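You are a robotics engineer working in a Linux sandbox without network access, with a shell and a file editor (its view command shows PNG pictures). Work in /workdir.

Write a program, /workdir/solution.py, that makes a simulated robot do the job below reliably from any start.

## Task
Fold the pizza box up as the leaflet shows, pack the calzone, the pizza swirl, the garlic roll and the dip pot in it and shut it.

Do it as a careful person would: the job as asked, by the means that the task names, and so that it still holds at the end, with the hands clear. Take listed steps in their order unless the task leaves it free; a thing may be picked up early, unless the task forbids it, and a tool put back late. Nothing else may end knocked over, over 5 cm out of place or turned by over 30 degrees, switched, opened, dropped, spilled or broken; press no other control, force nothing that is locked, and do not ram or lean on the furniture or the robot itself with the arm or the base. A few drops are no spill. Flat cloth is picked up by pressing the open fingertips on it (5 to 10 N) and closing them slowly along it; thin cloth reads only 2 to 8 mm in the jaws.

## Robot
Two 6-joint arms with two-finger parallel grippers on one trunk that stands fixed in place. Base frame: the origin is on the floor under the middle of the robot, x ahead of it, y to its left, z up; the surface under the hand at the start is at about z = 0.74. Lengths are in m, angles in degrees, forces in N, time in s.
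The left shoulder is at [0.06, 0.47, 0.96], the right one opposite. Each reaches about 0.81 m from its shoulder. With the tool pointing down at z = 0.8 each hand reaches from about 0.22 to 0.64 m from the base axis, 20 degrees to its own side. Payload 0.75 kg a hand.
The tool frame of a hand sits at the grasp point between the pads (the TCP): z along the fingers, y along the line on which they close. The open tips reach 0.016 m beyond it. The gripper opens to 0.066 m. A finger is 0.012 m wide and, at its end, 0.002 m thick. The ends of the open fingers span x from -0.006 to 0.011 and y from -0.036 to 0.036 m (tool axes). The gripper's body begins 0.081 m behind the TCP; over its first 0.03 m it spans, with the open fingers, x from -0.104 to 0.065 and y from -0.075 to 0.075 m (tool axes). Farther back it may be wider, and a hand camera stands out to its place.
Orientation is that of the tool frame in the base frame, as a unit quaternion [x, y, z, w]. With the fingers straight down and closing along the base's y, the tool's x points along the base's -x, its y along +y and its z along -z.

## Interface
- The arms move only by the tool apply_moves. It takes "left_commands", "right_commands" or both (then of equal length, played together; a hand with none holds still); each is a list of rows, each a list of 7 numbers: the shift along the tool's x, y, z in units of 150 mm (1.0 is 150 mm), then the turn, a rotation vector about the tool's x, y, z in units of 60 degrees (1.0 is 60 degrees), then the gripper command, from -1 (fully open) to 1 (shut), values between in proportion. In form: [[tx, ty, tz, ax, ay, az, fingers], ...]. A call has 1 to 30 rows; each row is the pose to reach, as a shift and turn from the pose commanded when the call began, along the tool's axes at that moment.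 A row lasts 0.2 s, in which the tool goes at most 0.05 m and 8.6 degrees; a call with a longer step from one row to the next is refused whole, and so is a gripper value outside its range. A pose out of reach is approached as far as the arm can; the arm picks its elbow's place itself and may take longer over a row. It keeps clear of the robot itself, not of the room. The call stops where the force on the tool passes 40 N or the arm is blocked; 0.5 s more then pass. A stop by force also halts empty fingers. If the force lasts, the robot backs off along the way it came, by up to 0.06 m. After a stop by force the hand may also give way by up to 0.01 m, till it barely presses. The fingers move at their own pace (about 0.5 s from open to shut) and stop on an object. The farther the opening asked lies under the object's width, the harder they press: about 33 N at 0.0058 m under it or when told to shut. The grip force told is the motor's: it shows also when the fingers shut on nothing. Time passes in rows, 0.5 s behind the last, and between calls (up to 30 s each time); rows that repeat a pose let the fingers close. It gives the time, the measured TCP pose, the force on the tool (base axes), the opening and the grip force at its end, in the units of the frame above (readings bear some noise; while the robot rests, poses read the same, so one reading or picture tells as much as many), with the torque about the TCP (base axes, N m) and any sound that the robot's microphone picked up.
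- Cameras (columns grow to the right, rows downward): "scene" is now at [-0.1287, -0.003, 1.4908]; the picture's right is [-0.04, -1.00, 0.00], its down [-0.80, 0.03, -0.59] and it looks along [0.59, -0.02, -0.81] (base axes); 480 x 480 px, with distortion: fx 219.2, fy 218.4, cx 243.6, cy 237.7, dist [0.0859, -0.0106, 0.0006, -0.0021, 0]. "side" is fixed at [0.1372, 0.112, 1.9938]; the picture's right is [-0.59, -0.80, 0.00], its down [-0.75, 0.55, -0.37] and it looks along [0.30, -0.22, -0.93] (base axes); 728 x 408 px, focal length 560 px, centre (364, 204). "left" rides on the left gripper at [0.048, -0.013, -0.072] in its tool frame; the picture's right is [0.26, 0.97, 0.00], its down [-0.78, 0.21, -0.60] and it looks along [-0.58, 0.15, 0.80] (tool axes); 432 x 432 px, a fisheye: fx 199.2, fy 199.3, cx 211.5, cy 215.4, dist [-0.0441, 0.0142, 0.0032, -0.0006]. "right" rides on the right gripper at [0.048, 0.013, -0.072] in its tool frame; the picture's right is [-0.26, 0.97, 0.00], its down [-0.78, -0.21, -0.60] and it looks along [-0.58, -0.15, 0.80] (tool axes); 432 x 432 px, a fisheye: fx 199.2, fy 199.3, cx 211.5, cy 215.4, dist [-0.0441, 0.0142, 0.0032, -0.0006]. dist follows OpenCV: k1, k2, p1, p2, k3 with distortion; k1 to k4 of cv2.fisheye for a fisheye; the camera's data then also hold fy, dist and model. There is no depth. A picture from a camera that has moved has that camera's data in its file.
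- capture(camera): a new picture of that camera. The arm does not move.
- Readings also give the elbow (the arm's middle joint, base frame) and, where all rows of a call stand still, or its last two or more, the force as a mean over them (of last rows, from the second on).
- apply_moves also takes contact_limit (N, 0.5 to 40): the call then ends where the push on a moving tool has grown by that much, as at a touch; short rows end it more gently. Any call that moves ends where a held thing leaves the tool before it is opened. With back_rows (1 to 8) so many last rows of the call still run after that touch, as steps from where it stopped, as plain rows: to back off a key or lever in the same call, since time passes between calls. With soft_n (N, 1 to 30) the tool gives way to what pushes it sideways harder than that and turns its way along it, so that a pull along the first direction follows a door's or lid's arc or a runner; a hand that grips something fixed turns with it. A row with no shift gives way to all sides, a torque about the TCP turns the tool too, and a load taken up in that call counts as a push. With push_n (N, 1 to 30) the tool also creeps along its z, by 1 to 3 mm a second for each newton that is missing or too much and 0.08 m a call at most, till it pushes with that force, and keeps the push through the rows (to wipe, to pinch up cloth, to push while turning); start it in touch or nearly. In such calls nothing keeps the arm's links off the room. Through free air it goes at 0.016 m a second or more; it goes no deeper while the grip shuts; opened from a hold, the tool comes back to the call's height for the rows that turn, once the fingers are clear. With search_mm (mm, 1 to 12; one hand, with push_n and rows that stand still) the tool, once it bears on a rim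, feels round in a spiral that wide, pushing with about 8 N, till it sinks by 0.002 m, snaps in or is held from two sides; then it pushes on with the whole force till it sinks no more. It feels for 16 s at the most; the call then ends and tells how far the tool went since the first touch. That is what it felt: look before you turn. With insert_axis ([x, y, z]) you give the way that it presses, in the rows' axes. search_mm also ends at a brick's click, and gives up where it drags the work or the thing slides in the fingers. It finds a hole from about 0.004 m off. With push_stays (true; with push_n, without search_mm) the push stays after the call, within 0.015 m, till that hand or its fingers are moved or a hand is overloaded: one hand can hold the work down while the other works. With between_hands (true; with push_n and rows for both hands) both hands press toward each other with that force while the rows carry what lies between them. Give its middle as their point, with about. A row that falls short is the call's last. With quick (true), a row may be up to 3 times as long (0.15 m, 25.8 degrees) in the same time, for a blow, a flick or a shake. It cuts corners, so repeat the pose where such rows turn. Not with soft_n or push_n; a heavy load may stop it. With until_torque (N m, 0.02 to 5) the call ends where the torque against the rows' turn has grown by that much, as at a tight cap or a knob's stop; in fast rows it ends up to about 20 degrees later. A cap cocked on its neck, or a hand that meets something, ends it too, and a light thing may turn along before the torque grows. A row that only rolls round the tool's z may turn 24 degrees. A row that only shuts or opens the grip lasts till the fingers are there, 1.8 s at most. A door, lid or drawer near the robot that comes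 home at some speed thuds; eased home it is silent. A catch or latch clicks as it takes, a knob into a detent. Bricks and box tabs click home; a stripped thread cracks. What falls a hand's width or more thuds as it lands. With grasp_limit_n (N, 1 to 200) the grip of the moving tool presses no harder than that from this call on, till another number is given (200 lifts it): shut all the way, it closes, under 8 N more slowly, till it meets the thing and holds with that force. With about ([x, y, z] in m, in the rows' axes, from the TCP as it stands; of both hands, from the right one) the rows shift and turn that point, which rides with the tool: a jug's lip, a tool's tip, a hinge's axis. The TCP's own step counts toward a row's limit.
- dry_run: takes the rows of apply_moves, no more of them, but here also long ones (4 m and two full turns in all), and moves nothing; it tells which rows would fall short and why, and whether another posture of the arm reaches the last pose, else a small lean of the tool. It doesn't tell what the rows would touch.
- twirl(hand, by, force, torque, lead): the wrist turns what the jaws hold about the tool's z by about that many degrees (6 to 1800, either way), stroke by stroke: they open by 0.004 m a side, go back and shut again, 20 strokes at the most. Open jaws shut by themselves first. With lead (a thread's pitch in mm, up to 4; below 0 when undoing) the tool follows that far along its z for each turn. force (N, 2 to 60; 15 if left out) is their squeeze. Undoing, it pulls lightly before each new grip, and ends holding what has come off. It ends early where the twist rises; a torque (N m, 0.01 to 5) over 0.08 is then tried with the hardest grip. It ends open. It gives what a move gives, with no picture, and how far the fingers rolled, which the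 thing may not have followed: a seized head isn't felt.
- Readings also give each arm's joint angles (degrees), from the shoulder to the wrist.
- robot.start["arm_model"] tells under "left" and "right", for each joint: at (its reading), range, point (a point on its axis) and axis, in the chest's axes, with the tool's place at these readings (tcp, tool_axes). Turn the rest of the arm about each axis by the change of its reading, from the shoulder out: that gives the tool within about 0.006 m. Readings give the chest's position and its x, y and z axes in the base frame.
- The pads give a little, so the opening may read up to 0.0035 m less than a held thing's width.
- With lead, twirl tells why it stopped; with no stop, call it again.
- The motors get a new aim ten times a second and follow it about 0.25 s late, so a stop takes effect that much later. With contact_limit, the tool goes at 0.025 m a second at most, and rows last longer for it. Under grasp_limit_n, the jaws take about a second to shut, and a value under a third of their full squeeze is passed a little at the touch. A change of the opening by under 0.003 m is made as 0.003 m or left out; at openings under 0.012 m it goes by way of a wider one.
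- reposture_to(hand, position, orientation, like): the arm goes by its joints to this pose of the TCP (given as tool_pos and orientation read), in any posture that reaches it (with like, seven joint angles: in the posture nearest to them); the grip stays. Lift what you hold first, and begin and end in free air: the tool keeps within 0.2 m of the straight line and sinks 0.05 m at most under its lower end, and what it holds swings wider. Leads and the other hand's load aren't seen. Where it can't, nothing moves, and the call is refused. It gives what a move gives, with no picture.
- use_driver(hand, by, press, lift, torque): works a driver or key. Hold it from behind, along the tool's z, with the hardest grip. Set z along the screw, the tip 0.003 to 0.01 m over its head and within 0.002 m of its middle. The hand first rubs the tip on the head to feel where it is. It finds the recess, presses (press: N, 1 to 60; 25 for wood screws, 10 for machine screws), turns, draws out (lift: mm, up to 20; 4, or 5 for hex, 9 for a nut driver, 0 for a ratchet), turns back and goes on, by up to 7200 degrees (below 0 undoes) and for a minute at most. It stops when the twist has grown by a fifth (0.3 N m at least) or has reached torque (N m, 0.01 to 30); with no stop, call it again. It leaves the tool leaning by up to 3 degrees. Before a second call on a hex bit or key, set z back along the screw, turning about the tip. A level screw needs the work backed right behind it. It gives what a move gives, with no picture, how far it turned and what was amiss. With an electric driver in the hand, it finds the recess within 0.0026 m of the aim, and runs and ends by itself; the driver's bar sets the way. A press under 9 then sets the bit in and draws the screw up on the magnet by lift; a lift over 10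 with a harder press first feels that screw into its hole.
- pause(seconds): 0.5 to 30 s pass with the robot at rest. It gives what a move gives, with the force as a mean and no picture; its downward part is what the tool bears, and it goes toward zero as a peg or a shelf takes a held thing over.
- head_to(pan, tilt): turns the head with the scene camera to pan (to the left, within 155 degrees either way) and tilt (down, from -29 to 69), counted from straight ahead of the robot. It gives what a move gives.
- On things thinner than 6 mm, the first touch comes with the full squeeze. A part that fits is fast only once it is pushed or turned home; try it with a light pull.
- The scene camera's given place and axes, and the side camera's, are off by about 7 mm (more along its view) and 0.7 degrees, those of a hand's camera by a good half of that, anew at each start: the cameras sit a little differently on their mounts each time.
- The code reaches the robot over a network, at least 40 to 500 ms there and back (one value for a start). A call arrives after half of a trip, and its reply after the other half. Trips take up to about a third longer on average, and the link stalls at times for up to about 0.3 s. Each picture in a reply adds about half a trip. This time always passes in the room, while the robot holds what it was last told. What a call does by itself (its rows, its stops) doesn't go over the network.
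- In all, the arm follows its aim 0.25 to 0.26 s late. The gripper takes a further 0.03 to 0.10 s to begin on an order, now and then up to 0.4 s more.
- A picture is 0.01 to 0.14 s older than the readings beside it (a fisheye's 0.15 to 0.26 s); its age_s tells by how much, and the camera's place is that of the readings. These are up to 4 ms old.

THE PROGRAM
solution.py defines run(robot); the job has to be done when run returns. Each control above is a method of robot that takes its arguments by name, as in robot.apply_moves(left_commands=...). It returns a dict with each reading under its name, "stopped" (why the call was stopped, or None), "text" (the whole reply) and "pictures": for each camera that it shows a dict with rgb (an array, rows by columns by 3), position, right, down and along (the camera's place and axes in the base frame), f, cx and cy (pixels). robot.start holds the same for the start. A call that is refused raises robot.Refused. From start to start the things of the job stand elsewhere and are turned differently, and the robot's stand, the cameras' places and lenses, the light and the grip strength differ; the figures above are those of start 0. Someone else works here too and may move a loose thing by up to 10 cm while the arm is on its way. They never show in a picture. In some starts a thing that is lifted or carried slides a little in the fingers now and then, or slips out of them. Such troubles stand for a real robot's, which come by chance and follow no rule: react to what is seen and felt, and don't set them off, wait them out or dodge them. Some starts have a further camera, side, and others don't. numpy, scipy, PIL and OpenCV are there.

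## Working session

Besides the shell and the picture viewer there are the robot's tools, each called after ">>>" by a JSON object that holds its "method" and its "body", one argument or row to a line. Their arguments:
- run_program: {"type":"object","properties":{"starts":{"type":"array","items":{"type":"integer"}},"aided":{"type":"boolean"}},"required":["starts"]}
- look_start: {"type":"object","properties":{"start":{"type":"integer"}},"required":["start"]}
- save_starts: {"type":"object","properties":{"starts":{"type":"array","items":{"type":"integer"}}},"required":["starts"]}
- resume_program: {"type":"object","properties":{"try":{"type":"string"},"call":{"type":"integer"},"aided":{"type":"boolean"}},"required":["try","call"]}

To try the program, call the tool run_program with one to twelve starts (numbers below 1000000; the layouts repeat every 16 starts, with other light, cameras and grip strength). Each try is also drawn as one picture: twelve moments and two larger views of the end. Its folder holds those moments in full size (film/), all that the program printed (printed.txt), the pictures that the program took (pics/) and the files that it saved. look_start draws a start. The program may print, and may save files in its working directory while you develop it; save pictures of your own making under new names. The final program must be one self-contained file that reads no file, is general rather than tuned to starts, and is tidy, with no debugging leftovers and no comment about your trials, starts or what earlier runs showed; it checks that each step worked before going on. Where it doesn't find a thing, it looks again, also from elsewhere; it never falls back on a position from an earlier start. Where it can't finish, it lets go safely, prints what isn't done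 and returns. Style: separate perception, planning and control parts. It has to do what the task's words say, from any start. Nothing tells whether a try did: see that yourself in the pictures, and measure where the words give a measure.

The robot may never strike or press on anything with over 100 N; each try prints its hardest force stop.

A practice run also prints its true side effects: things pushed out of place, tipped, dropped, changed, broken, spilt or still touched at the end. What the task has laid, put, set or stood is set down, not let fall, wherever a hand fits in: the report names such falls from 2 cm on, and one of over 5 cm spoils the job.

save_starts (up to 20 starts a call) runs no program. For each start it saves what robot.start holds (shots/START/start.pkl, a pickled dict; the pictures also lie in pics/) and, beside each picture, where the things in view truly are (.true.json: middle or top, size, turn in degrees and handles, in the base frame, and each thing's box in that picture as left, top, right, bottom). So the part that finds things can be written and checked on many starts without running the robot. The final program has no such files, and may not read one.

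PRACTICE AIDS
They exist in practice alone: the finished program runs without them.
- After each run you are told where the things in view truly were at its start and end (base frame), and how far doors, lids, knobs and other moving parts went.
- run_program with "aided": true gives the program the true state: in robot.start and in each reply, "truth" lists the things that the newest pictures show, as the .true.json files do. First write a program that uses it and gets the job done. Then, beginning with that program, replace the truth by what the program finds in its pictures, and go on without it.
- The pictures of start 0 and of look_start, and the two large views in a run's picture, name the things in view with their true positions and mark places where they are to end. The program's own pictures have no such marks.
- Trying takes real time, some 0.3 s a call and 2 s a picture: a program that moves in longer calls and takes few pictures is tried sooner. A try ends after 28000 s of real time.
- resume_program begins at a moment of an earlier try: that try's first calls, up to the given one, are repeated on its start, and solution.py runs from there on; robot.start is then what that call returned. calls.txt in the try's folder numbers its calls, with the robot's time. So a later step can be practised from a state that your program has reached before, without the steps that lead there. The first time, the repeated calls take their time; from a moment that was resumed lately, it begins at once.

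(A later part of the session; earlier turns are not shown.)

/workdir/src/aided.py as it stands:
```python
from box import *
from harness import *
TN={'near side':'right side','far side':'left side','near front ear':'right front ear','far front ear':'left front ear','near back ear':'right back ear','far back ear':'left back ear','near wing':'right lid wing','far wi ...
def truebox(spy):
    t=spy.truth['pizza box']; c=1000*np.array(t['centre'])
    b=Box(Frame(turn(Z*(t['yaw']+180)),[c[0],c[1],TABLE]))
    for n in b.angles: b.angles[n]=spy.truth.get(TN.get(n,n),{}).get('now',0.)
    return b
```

```bash
cd /workdir; ls; ls src dev runs; wc -l src/*.py; cat solution.py
```

```text
dev
pics
runs
shots
solution.py
src
start0
dev:
__pycache__
camlib.py
flatfit.py
kin.py
lib.py
lib0.py
model.py
mont.py

runs:
002_start0
003_start2
004_start2
005_start2
006_start2
007_start0
008_start9
009_start2
010_start2
011_start2
012_start2
013_start2
014_start11
014_start3
014_start9
015_start3
015_start9
016_start9
017_start9

src:
__pycache__
aided.py
box.py
control.py
geometry.py
harness.py
skills.py
    8 src/aided.py
   81 src/box.py
  168 src/control.py
  120 src/geometry.py
   38 src/harness.py
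   76 src/skills.py
  491 total
import sys; sys.path.insert(0,'/workdir/src')
from skills import *
from aided import *
def trial(spy,arm,name,outer,lean0,press,grip,fb):
    b=truebox(spy); s=Straddle(arm,b.crease(name),48.1,outer); inside=13.5
    print('trial',name,lean0,press,grip,fb)
    width=s.land(0,inside,lean0,8)
    arm.move(replace(s.aim(inside,lean0,width,press=press),width=49),hold=6,grasp_limit_n=grip)
    inside=arm.width-48.1
    s.crease=s.crease.shifted(s.crease.R[:,0]*(inside-s.inside()))
    def rep():
        A=s.crease.inverse()(arm.tip(outer)); B=s.crease.inverse()(arm.tip(-outer)); th=spy.truth[TN[name]]['now']
        print('  th %.1f w %.1f/%.0f nrm %.2f A%s B%s F%s T%s'%(th,arm.width,arm.sensed('finger_force'),-A[0]*sin(th)+A[2]*cos(th),A,B,np.round(arm.force@s.crease.R).astype(int),np.round(np.array(arm.sensed('torque'))@s.crease.R*100).astype(int)))
    rep(); yaw=0
    for lean in np.arange(lean0+2,21,2.):
        if fb: yaw+=np.clip(arm.sensed('torque')[2]*fb,-.8,.8)
        a=replace(s.aim(inside,lean,arm.width,press=press),width=49)
        a.frame=Frame.about(s.crease([-inside,0,0]),Z*yaw)@a.frame
        arm.move(a,swing=0.7,hold=0); rep()
        if arm.width<50.5: break
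    s.leave(inside,lean,20); spy.show('left',arm)
def run(robot):
    spy=Spy(robot); A={h:Arm(spy,h) for h in('left','right')}
    for h in A: A[h].calibrate(np.array(CAL[9][h][0]))
    spy.capture(camera='side'); R=A['right']
    trial(spy,R,'near side',1,-2.5,20,14,0)
    trial(spy,R,'near side',1,-3.5,14,9,3)
    trial(spy,R,'far side',-1,-3.5,18,12,3)
    spy.save()
```

```bash
cd /workdir; cat src/geometry.py src/control.py src/box.py
```

```text
import math
from dataclasses import dataclass, field, replace

import cv2
import numpy as np
from scipy.ndimage import map_coordinates
from scipy.spatial.transform import Rotation

# ---------------------------------------------------------------------------
# Geometry. Lengths are in millimetres, angles in degrees, forces in newtons.
# ---------------------------------------------------------------------------

X, Y, Z = np.eye(3)
TABLE = 740.0


class Failure(Exception):
    """A step that could not be completed."""


def sin(angle):
    return math.sin(math.radians(angle))


def cos(angle):
    return math.cos(math.radians(angle))


def atan2(y, x):
    return math.degrees(math.atan2(y, x))


def norm(vector):
    return float(np.linalg.norm(vector))


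def unit(vector):
    return np.asarray(vector, float) / norm(vector)


def turn(vector):
    """Rotation matrix of a rotation vector."""
    angle = math.sqrt(vector[0] ** 2 + vector[1] ** 2 + vector[2] ** 2)
    if angle < 1e-12:
        return np.eye(3)
    x, y, z = vector[0] / angle, vector[1] / angle, vector[2] / angle
    cross = np.array([[0, -z, y], [z, 0, -x], [-y, x, 0]])
    return np.eye(3) + sin(angle) * cross + (1 - cos(angle)) * cross @ cross


def turn_vector(matrix):
    return Rotation.from_matrix(matrix).as_rotvec(degrees=True)


class Frame:
    """A rigid placement: axes as the columns of R, origin p."""

    def __init__(self, R=None, p=None):
        self.R = np.eye(3) if R is None else np.asarray(R, float)
        self.p = np.zeros(3) if p is None else np.asarray(p, float)

    def __matmul__(self, other):
        return Frame(self.R @ other.R, self.R @ other.p + self.p)

    def __call__(self, points):
        return np.asarray(points, float) @ self.R.T + self.p

    def inverse(self):
        return Frame(self.R.T, -self.R.T @ self.p)

    def shifted(self, shift):
        return Frame(self.R, self.p + shift)

    @staticmethod
    def about(point, vector):
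        R = turn(vector)
        return Frame(R, point - R @ point)


class Kinematics:
    """Forward and inverse kinematics of one arm."""

    JOINTS = [0, 1, 3, 4, 5, 6]

    def __init__(self, model, chest):
        self.at = np.array(model["at"])[self.JOINTS]
        self.limits = np.array(model["range"])[self.JOINTS]
        self.points = chest(1000 * np.array(model["point"])[self.JOINTS])
        self.axes = np.array([unit(a) for a in np.array(model["axis"])[self.JOINTS]]) @ chest.R.T
        axes = Rotation.from_matrix(np.array(model["tool_axes"]).T).as_matrix()
        self.tool = chest @ Frame(axes, 1000 * np.array(model["tcp"]))

    def chain(self, q):
        """The tool's frame, and each joint's place and axis."""
        frame, points, axes = Frame(), [], []
        for point, axis, angle in zip(self.points, self.axes, q - self.at):
            points.append(frame(point))
            axes.append(frame.R @ axis)
            frame = frame @ Frame.about(point, axis * angle)
        return frame @ self.tool, np.array(points), np.array(axes)

    def forward(self, q):
        return self.chain(q)[0]

    def jacobian(self, q):
        """The tool's frame and its change per radian of each joint (metres, radians)."""
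        tool, points, axes = self.chain(q)
        return tool, np.vstack([np.cross(axes, (tool.p - points) / 1000).T, axes.T])

    def inverse(self, goal, q):
        """Joint angles near q for this tool frame, and whether they reach it."""
        for _ in range(40):
            tool, J = self.jacobian(q)
            error = np.r_[(goal.p - tool.p) / 1000, np.radians(turn_vector(goal.R @ tool.R.T))]
            if norm(error) < 2e-6:
                break
            step = np.linalg.solve(J.T @ J + 1e-6 * np.eye(6), J.T @ error)
            step *= min(1, 0.3 / np.abs(step).max())
            q = np.clip(q + np.degrees(step), *self.limits.T)
        return q, norm(error) < 5e-4
from geometry import *

# ---------------------------------------------------------------------------
# Control: the arms
# ---------------------------------------------------------------------------

OPEN = 66.0
TIP_X, TIP_Z = 2.5, 16.0
JOINT_STIFFNESS = np.array([58, 345, 295, 13, 48, 10.0])


def fingertip(side=0, width=0.0):
    """The end of a finger's inner face in the tool frame; side 0 is between the two."""
    return np.array([TIP_X, side * width / 2, TIP_Z])


@dataclass
class Aim:
    """A tool frame, a jaw opening, and the wrench to exert there (about the TCP, N and N m)."""

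    frame: Frame
    width: float
    wrench: np.ndarray = field(default_factory=lambda: np.zeros(6))

    @staticmethod
    def tip_at(point, R, width, side=0, force=(0, 0, 0)):
        lever = R @ fingertip(side, width)
        return Aim(Frame(R, point - lever), width, np.r_[force, np.cross(lever / 1000, force)])

    def shifted(self, shift):
        return Aim(self.frame.shifted(shift), self.width)

    def way_to(self, other, step, swing):
        shift, vector = other.frame.p - self.frame.p, turn_vector(other.frame.R @ self.frame.R.T)
        count = max(1, math.ceil(norm(shift) / step), math.ceil(norm(vector) / swing))
        return [Aim(Frame(turn(vector * s) @ self.frame.R, self.frame.p + shift * s),
                    self.width + (other.width - self.width) * s,
                    self.wrench + (other.wrench - self.wrench) * s)
                for s in np.arange(1, count + 1) / count]


class Arm:
    """One arm, in true coordinates.

    `zero` holds the calibrated errors of the joint readings. Commands lead the wanted joint angles
    by the friction lag of each joint and by the give that the wanted wrench causes.
    """

    def __init__(self, robot, name):
        self.robot, self.name, self.reply = robot, name, robot.start
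        chest = Frame(np.array(robot.start["chest axes"]).T, 1000 * np.array(robot.start["chest position"]))
        self.kin = Kinematics(robot.start["arm_model"][name], Frame(p=chest.p))
        self.shoulder = self.kin.points[1]
        self.zero = np.zeros(6)
        self.lag = np.array([[-0.25, -0.95, -0.45, -0.7, -0.35, -0.3], [0.2, 0.45, 0.5, 0.3, 0.2, 0.4]])
        self.restart(self.width)

    def restart(self, width):
        """Take the measured pose as the commanded one."""
        self.commanded = self.reading
        self.wanted = self.joints
        self.lead = np.zeros(6)
        self.aim = Aim(self.frame, width)

    def calibrate(self, zero):
        self.zero = zero
        self.aim = replace(self.aim, frame=self.kin.forward(self.wanted + zero))

    def sensed(self, key):
        return self.reply[f"{self.name}_{key}"]

    @property
    def reading(self):
        return Frame(Rotation.from_quat(self.sensed("orientation")).as_matrix(),
                     1000 * np.array(self.sensed("tool_pos")))

    @property
    def joints(self):
        return self.kin.inverse(self.reading, np.array(self.sensed("joint angles"))[Kinematics.JOINTS])[0]

    @property
    def frame(self):
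        return self.kin.forward(self.joints + self.zero)

    @property
    def width(self):
        return 1000 * self.sensed("grip_width")

    @property
    def force(self):
        return np.array(self.reply.get(f"{self.name}_mean force", self.sensed("ft_force")))

    def tip(self, side=0):
        return self.frame(fingertip(side, self.width))

    def solve(self, path, q=None):
        """The joint readings along a path, or None if the arm cannot follow it."""
        q, angles = (self.wanted if q is None else q) + self.zero, []
        for aim in path:
            before = q
            q, reached = self.kin.inverse(aim.frame, q)
            if not reached or np.abs(q - before).max() > 45:
                return None
            angles.append(q - self.zero)
        return angles

    def move(self, *aims, step=25, swing=6, hold=1, **options):
        """Go through the aims on straight lines; tells whether the arm got to the end unstopped."""
        path = []
        for aim in aims:
            path += (path[-1] if path else self.aim).way_to(aim, step, swing)
        angles = self.solve(path)
        if angles is None:
            raise Failure(f"the {self.name} arm cannot reach {np.round(aims[-1].frame.p)}")
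        return self.play(path, angles, hold, **options)

    def play(self, path, angles, hold, **options):
        rows, self.travel = [], np.zeros(6)
        for aim, q in zip(path, angles):
            change, self.wanted = q - self.wanted, q
            self.travel = np.where(change * self.travel < 0, 0, self.travel) + change
            lag = np.where(change > 0, self.lag[1], self.lag[0])
            self.lead = self.lead + np.clip(np.abs(change) / 0.15, 0, 1) * (lag - self.lead)
            rows.append(self.row(aim))
        self.aim = path[-1]
        return self.send(rows + rows[-1:] * hold, **options)

    def row(self, aim):
        give = np.degrees(self.kin.jacobian(self.wanted + self.zero)[1].T @ aim.wrench / JOINT_STIFFNESS)
        return Aim(self.kin.forward(self.wanted + self.lead + give), aim.width)

    def send(self, rows, **options):
        steps = []
        for row in rows:
            steps += (steps[-1] if steps else Aim(self.commanded, row.width)).way_to(row, 48, 8.3)
        for first in range(0, len(steps), 30):
            batch, back = steps[first:first + 30], self.commanded.inverse()
            commands = [[*(back @ row.frame).p / 150, *turn_vector((back @ row.frame).R) / 60,
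                         float(np.clip(1 - 2 * row.width / OPEN, -1, 1))] for row in batch]
            self.reply = self.robot.apply_moves(**{f"{self.name}_commands": commands}, **options)
            self.commanded = batch[-1].frame
            if self.reply["stopped"]:
                self.restart(batch[-1].width)
                return False
        return True

    def settle(self, tries=2, tolerance=0.8):
        """In free air: learn the lag from the last move and nudge the joints that fell short."""
        lag = self.lead + self.wanted - self.joints
        for i in np.flatnonzero((np.abs(self.travel) > 0.3) & (np.abs(lag) < 2.5)):
            side = int(self.travel[i] > 0)
            self.lag[side, i] += 0.6 * (lag[i] - self.lag[side, i])
        self.travel = np.zeros(6)
        for _ in range(tries):
            frame = self.frame
            if norm(frame.p - self.aim.frame.p) < tolerance and norm(turn_vector(frame.R @ self.aim.frame.R.T)) < 0.4:
                break
            short = self.wanted - self.joints
            lead = self.lead + short
            lead = np.where(short > 0, np.maximum(lead, self.lag[1]), np.minimum(lead, self.lag[0]))
            self.lead = self.lead + np.clip(np.abs(short) / 0.15, 0, 1) * (lead - self.lead)
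            self.send([self.row(self.aim)] * 2)

    def reach(self, *aims, **options):
        done = self.move(*aims, **options)
        if done:
            self.settle()
        return done
from geometry import *

# ---------------------------------------------------------------------------
# The box. Its frame has its origin on the table under the middle of the base,
# x towards the far side wall and y towards the front wall.
# ---------------------------------------------------------------------------

CARD = 3.0
SPRING_BACK = 17.0


def mirrored(outline):
    return [(-x, y) for x, y in outline][::-1]


def symmetric(half):
    return half + mirrored(half)


@dataclass
class Panel:
    """A panel of the flat blank: where it hinges, which way and how far it extends, its outline."""

    parent: str | None
    hinge: tuple
    outward: tuple
    length: float
    outline: list


def blank_panels():
    side = [(91.5, -93), (139.6, -93), (139.6, 93), (91.5, 93)]
    front_ear = [(94.3, 93), (138.2, 93), (138.2, 133), (128, 152), (94.3, 152)]
    back_ear = [(94.3, -147), (128, -147), (138.2, -129), (138.2, -93), (94.3, -93)]
    wing = [(86.2, -321), (126, -306), (126, -193), (120, -178), (112, -166), (103, -156.5), (94, -151), (86.2, -149)]
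    inner = [(87.5, 151.3), (87, 198.5), (67, 198.5), (66, 201.2), (35, 201.2), (34, 198.5)]
    panels = {
        "base": Panel(None, (0, 0), (1, 0), 0, symmetric([(91.5, -96.5), (91.5, 96.5)])),
        "front wall": Panel("base", (0, 96.5), (0, 1), 48.2, symmetric([(92.5, 96.5), (92.5, 144.7)])),
        "wall top": Panel("front wall", (0, 144.7), (0, 1), 6.6, symmetric([(89, 144.7), (89, 151.3)])),
        "inner wall": Panel("wall top", (0, 151.3), (0, 1), 47.2, symmetric(inner)),
        "back wall": Panel("base", (0, -96.5), (0, -1), 47.5, symmetric([(91.5, -144), (91.5, -96.5)])),
        "lid": Panel("back wall", (0, -144), (0, -1), 184, symmetric([(86.2, -328), (86.2, -144)])),
        "flap": Panel("lid", (0, -328), (0, -1), 39, symmetric([(69, -367), (81, -328)])),
    }
    for end, s, shape in (("far", 1, list), ("near", -1, mirrored)):
        panels[f"{end} side"] = Panel("base", (s * 91.5, 0), (s, 0), 48.1, shape(side))
        panels[f"{end} front ear"] = Panel(f"{end} side", (s * 116, 93), (0, 1), 59, shape(front_ear))
        panels[f"{end} back ear"] = Panel(f"{end} side", (s * 116, -93), (0, -1), 54, shape(back_ear))
        panels[f"{end} wing"] = Panel("lid", (s * 86.2, -250), (s, 0), 39.8, shape(wing))
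    return panels


PANELS = blank_panels()


@dataclass
class Box:
    """Where the box is and how far each crease is folded."""

    frame: Frame
    angles: dict = field(default_factory=lambda: {name: 0.0 for name in PANELS if name != "base"})

    def placements(self):
        """For each panel, the frame that carries points of the flat blank to their present places."""
        frames = {"base": self.frame}
        for name, panel in PANELS.items():
            if panel.parent:
                axis = np.array([panel.outward[1], -panel.outward[0], 0.0])
                frames[name] = frames[panel.parent] @ Frame.about(np.array([*panel.hinge, CARD / 2]), axis * self.angles[name])
        return frames

    def crease(self, name):
        """Frame in the middle of a crease: x along the unfolded panel, z off its parent's inner face."""
        panel = PANELS[name]
        outward = np.array([*panel.outward, 0.0])
        local = Frame(np.c_[outward, np.cross(Z, outward), Z], [*panel.hinge, CARD / 2])
        return self.placements()[panel.parent] @ local

    def folded(self, **angles):
        return Box(self.frame, {**self.angles, **{name.replace("_", " "): a for name, a in angles.items()}})
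```

```bash
cd /workdir; cat src/skills.py src/harness.py src/aided.py; head -80 runs/017_start9/printed.txt
```

```text
from control import *
from box import *

DOWN = np.diag([-1.0, 1.0, -1.0])


def pointing(z, y):
    z = unit(z); y = unit(y - z * (y @ z))
    return np.c_[np.cross(y, z), y, z]


class Straddle:
    """The hand astride a crease: the inner finger stands on the parent panel, the outer one works the flap."""

    def __init__(self, arm, crease, length, outer):
        self.arm, self.crease, self.length, self.outer = arm, crease, length, outer

    def aim(self, inside, lean, width, height=0.0, press=0.0):
        R = self.crease.R @ turn(-Y * lean) @ pointing(-Z, self.outer * X)
        return Aim.tip_at(self.crease([-inside, 0, CARD / 2 + height]), R, width, -self.outer, -Z * press)

    def edge(self, inside, angle):
        """The flap's outer corner as seen from the inner fingertip."""
        return (inside + self.length * cos(angle) + CARD / 2 * sin(angle),
                self.length * sin(angle) - CARD / 2 * cos(angle) - CARD / 2)

    def inside(self):
        return -self.crease.inverse()(self.arm.tip(-self.outer))[0]

    def land(self, angle, inside, lean, press):
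        width = min(OPEN, self.edge(inside, angle)[0] + 4.5)
        self.arm.reach(self.aim(inside, lean, width, 12 + self.length * sin(angle)))
        self.arm.reach(self.aim(inside, lean, width, 6), step=10)
        self.arm.move(self.aim(inside, lean, width), self.aim(inside, lean, width, press=press), step=3)
        return width

    def leave(self, inside, lean, angle):
        width = min(OPEN, self.arm.width + 14)
        self.arm.move(self.aim(inside, lean, self.arm.aim.width, 1), self.aim(inside, lean, width, 2), step=4, hold=2)
        self.arm.move(self.aim(inside, lean / 2, width, 10), self.aim(inside, 0, width, 15 + self.length), step=12)


def lever(spy, s, angle, goal):
    arm = s.arm
    flat = angle < 2.5
    inside = min(13.5, OPEN - 4.5 - s.edge(0, angle)[0])
    lean = -2.5 if flat else -1.5
    width = s.land(angle, inside, lean, 10); spy.show('landed', arm)
    press, grip = (20, 14) if flat else (12, 8)
    touch = s.edge(inside, angle)
    arm.move(replace(s.aim(inside, lean, width, press=press), width=touch[0] - 12), hold=6, grasp_limit_n=grip); spy.show('clamp', arm)
    inside = arm.width - s.edge(0, angle)[0]
    s.crease = s.crease.shifted(s.crease.R[:, 0] * (inside - s.inside()))
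    h = touch[1] * cos(lean) - touch[0] * sin(lean)
    way = []
    for a in np.linspace(angle, goal, 14)[1:]:
        x, z = s.edge(inside, a); w = math.sqrt(x * x + z * z - h * h)
        lean = atan2(z, x) - atan2(h, w)
        way.append(replace(s.aim(inside, lean, w, press=press), width=min(arm.aim.width, w - 6)))
    arm.move(*way, swing=0.8 if flat else 2); spy.show('levered %.0f' % lean, arm)
    s.leave(inside, lean, goal); spy.show('left', arm)


def squeeze(spy, s, angle, goal):
    arm = s.arm
    inside = 6
    width = s.land(angle, inside, 0, 6); spy.show('landed', arm)
    way = []
    for w in np.linspace(width, CARD, 14)[1:]:
        way.append(s.aim(CARD / 2 + (inside - CARD / 2) * (w - CARD) / (width - CARD), 0, w, press=6))
    arm.move(*way, replace(way[-1], width=0), hold=3, grasp_limit_n=200); spy.show('squeezed', arm)
    for lean in (6, 12, goal - 90):
        arm.move(replace(s.aim(CARD / 2, lean, CARD, press=3), width=0), swing=3); spy.show('over', arm)
    arm.move(replace(s.aim(CARD / 2, 0, CARD, 1), width=0), swing=3); spy.show('back', arm)
    arm.move(s.aim(10, 0, 20, 2), hold=3)
    arm.move(s.aim(10, 0, 20, 65)); spy.show('left', arm)
import pickle, time, os, sys
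from geometry import *
np.set_printoptions(precision=1,suppress=True,linewidth=200)
CAL={9:dict(right=([-0.54,-0.44,0.73,1.77,-0.61,-4.25],[-8.59,-4.99,6.49,-0.28,-0.01,-0.03]),left=([-0.53,-0.06,0.13,0.78,0.65,1.22],[5.79,0.39,-4.85,-0.53,-0.04,-0.1])),
     3:dict(right=([0.63,0.14,0.25,-1.82,-0.63,4.88],[4.2,0.44,-6.61,0.12,-0.7,0.15]),left=([1.49,0.87,-0.95,-3.57,-0.87,-0.87],[3.47,1.76,-4.98,-0.38,0.15,0.3]))}
SHORT={'right side':'nS','left side':'fS','right front ear':'nFE','left front ear':'fFE','right back ear':'nBE','left back ear':'fBE','front wall':'FW','wall top':'WT','inner wall':'IW','back wall':'BW','lid':'LID','right lid wing':'nW','left lid wing':'fW','lid flap':'FL'}
class Spy:
    def __init__(s,robot,calls=0):
        s.r=robot; s.start=robot.start; s.Refused=robot.Refused; s.calls=calls; s.truth={}; s.log=[]; s.t0=time.time(); s.clock=0; s.note('start',{},robot.start)
    def note(s,name,kw,r):
        for t in r.get('truth') or []: s.truth[t['name'].replace('pizza box ','')]=t
        s.clock=r.get('clock',s.clock); s.log.append((s.calls,name,kw,r))
        if r.get('stopped'): print('STOP',s.calls,r['stopped'][:110])
        for l in r.get('text','').split('\n'):
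            if any(k in l for k in('sound','heard','short','clear of')): print('  TEXT',s.calls,l[:200])
    def __getattr__(s,name):
        if name.startswith('__'): raise AttributeError(name)
        def f(**kw):
            r=getattr(s.r,name)(**kw); s.calls+=1; s.note(name,kw,r); return r
        return f
    def state(s):
        t=s.truth.get('pizza box')
        if not t: return ''
        return ' '.join('%s=%.0f'%(SHORT.get(n,n),t['now']) for n,t in s.truth.items() if 'now' in t and abs(t['now'])>0.9)+' box %d %d %d yaw %d tilt %d'%(*[round(1000*v) for v in t['centre']],(t['yaw']+360)%360-180,t['tilt'])
    def show(s,tag,a=None):
        x=''
        if a: f=a.frame; x='%s e%s r%s F%s w%.1f/%.0f'%(a.name[0],f.p-a.aim.frame.p,turn_vector(f.R@a.aim.frame.R.T),np.round(a.force).astype(int),a.width,a.sensed('finger_force'))
        print('%d t%.0f %s'%(s.calls,s.clock,tag),x,'|',s.state())
    def save(s):
        pickle.dump(s.log,open('log.pkl','wb')); print('wall',round(time.time()-s.t0))
class P(pickle.Pickler):
    def persistent_id(s,o): return 'robot' if isinstance(o,Spy) else None
class U(pickle.Unpickler):
    def persistent_load(s,i): return s.spy
def checkpoint(spy,job,name):
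    P(open(f'ck_{name}.pkl','wb')).dump((spy.calls,spy.truth,job)); print('CK',name,spy.calls)
def restore(spy,path):
    u=U(open(path,'rb')); u.spy=spy; spy.calls,truth,job=u.load(); spy.truth={**truth,**spy.truth}; return job
from box import *
from harness import *
TN={'near side':'right side','far side':'left side','near front ear':'right front ear','far front ear':'left front ear','near back ear':'right back ear','far back ear':'left back ear','near wing':'right lid wing','far wing':'left lid wing','flap':'lid flap'}
def truebox(spy):
    t=spy.truth['pizza box']; c=1000*np.array(t['centre'])
    b=Box(Frame(turn(Z*(t['yaw']+180)),[c[0],c[1],TABLE]))
    for n in b.angles: b.angles[n]=spy.truth.get(TN.get(n,n),{}).get('now',0.)
    return b
trial near side -2.5 20 14 0
  th 0.1 w 60.9/14 nrm -2.14 A[48.1 -1.9 -2.1] B[-12.8  -1.4   0.3] F[-2  1 15] T[30 53 36]
  th 4.4 w 55.4/14 nrm -2.92 A[47.2 -1.8  0.7] B[-8.2 -0.7  0.2] F[ 3  6 14] T[ 6 65  9]
  th 6.6 w 55.1/14 nrm -2.72 A[46.8 -1.9  2.7] B[-8.2 -0.8  0.4] F[ 4  6 16] T[ 3 63  1]
  th 9.1 w 55.1/14 nrm -2.63 A[46.6 -2.   4.8] B[-8.3 -1.   0.5] F[ 5  6 17] T[  9  71 -21]
  th 11.0 w 53.0/13 nrm -2.42 A[46.3 -2.   6.5] B[-6.4 -1.3  0.5] F[ 3  1 16] T[ 22  60 -15]
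  th 12.7 w 51.7/9 nrm -2.39 A[46.1 -1.9  7.9] B[-5.1 -1.6  0.5] F[ 7  4 17] T[  5  71 -30]
  th 14.7 w 51.7/9 nrm -2.42 A[45.6 -1.6  9.5] B[-5.3 -1.3  0.3] F[ 8  7 19] T[  8  78 -31]
  th 16.9 w 51.3/8 nrm -2.07 A[44.9 -2.  11.5] B[-5.2 -1.8  0.6] F[ 8  5 18] T[  8  72 -37]
  th 18.5 w 51.3/8 nrm -1.96 A[44.4 -1.5 12.8] B[-5.4 -1.7  0.5] F[10  6 20] T[  7  79 -43]
  th 20.6 w 51.3/8 nrm -1.98 A[43.7 -1.4 14.3] B[-5.7 -1.5  0.4] F[10  6 19] T[  5  73 -31]
  th 22.6 w 51.0/8 nrm -1.80 A[42.9 -1.4 15.9] B[-5.7 -1.7  0.4] F[10  6 22] T[  6  71 -35]
  th 24.3 w 51.0/7 nrm -1.00 A[41.7 -1.1 17.7] B[-6.4 -1.8  0.8] F[11  6 22] T[  9  71 -45]
22 t32 left r e[1.6 0.6 2.1] r[ 0.4 -0.2 -0.1] F[ 7  7 -4] w64.9/0 | nS=7 box 408 -209 741 yaw -8 tilt 0
trial near side -3.5 14 9 3
  th 6.4 w 57.1/8 nrm -7.76 A[48.   0.2 -2.4] B[-9.   1.7  0.5] F[ 0  0 14] T[ 4 17  9]
  th 8.8 w 56.8/7 nrm -7.93 A[47.9  0.3 -0.6] B[-8.8  1.7  0.4] F[ 2  5 11] T[-1 48  0]
  th 11.4 w 56.1/9 nrm -7.93 A[47.8  0.3  1.6] B[-8.2  1.4  0.4] F[ 2  5 11] T[ 0 51  2]
  th 13.8 w 52.7/6 nrm -7.92 A[47.3  0.4  3.5] B[-5.3  1.2  0.3] F[ 3  5 11] T[ 2 51 -1]
  th 15.8 w 52.4/6 nrm -7.90 A[46.9  0.5  5.1] B[-5.3  1.1  0.3] F[ 5  7 11] T[  5  47 -28]
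  th 17.9 w 52.4/8 nrm -7.85 A[46.7  0.4  6.8] B[-5.3  1.   0.4] F[ 5  7 12] T[-2 55  5]
  th 20.2 w 52.0/8 nrm -7.82 A[46.2  0.2  8.7] B[-5.1  0.9  0.3] F[ 5  6 11] T[  8  51 -14]
  th 22.4 w 52.0/8 nrm -7.78 A[45.9  0.1 10.5] B[-5.1  0.8  0.4] F[ 7  6 12] T[ 2 58  1]
  th 24.5 w 51.7/7 nrm -7.49 A[45.  -0.  12.3] B[-5.4  0.5  0.6] F[ 8  7 15] T[  9  67 -18]
  th 26.2 w 51.7/7 nrm -7.63 A[44.7  0.3 13.5] B[-5.3  0.9  0.5] F[ 7  7 14] T[ 4 62 -1]
  th 28.6 w 51.3/6 nrm -7.38 A[43.7  0.3 15.4] B[-5.4  0.9  0.7] F[ 7  7 13] T[ 10  64 -13]
  th 30.8 w 51.3/5 nrm -7.31 A[43.  -0.1 17.1] B[-5.6  0.6  0.7] F[ 9  8 16] T[-1 66 -2]
  th 32.6 w 51.3/5 nrm -7.14 A[42.5 -0.3 18.7] B[-5.6  0.4  0.9] F[ 9  7 15] T[ 2 61 -7]
44 t64 left r e[-0.3  0.   2.3] r[ 0.1 -0.1 -0. ] F[ 7  6 -4] w64.9/0 | nS=12 box 412 -208 741 yaw -8 tilt 0
trial far side -3.5 18 12 3
  th 0.0 w 53.0/11 nrm -1.98 A[48.  -1.7 -2. ] B[-4.9 -2.   0.5] F[-2 -1 19] T[  8  29 -28]
  th 1.7 w 52.4/10 nrm -1.81 A[48.2 -1.8 -0.4] B[-4.2 -2.1  0.8] F[10  6 10] T[ 1 53 27]
  th 3.7 w 52.0/10 nrm -1.93 A[48.  -1.6  1.2] B[-4.  -1.9  0.7] F[ 9  6 10] T[ 4 53 17]
  th 5.8 w 52.0/10 nrm -1.89 A[48. -2.  3.] B[-4.  -2.1  0.7] F[10  6  9] T[ 2 57 -6]
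  th 8.0 w 52.0/9 nrm -1.62 A[47.7 -1.8  5.1] B[-4.1 -2.   0.9] F[11  6  8] T[-3 54 16]
  th 9.6 w 51.7/9 nrm -1.57 A[47.2 -1.7  6.4] B[-4.2 -1.8  1. ] F[10  5 10] T[ 0 51  2]
  th 11.8 w 51.7/8 nrm -1.56 A[46.8 -1.8  8.2] B[-4.4 -1.9  0.9] F[12  7  7] T[-8 54  0]
  th 13.6 w 51.7/8 nrm -1.36 A[46.2 -1.9  9.8] B[-4.7 -1.9  1. ] F[11  6  6] T[-5 56 -1]
  th 0.0 w 48.3/0 nrm 10.55 A[42.6 -2.5 10.6] B[-4.8 -2.2  1. ] F[9 5 8] T[-4 34  2]
62 t91 left r e[-2.2  1.5 -2.5] r[ 0.2  0.8 -0.1] F[-3  0 -5] w62.6/0 | nS=12 box 409 -208 741 yaw -8 tilt 0
wall 41
```

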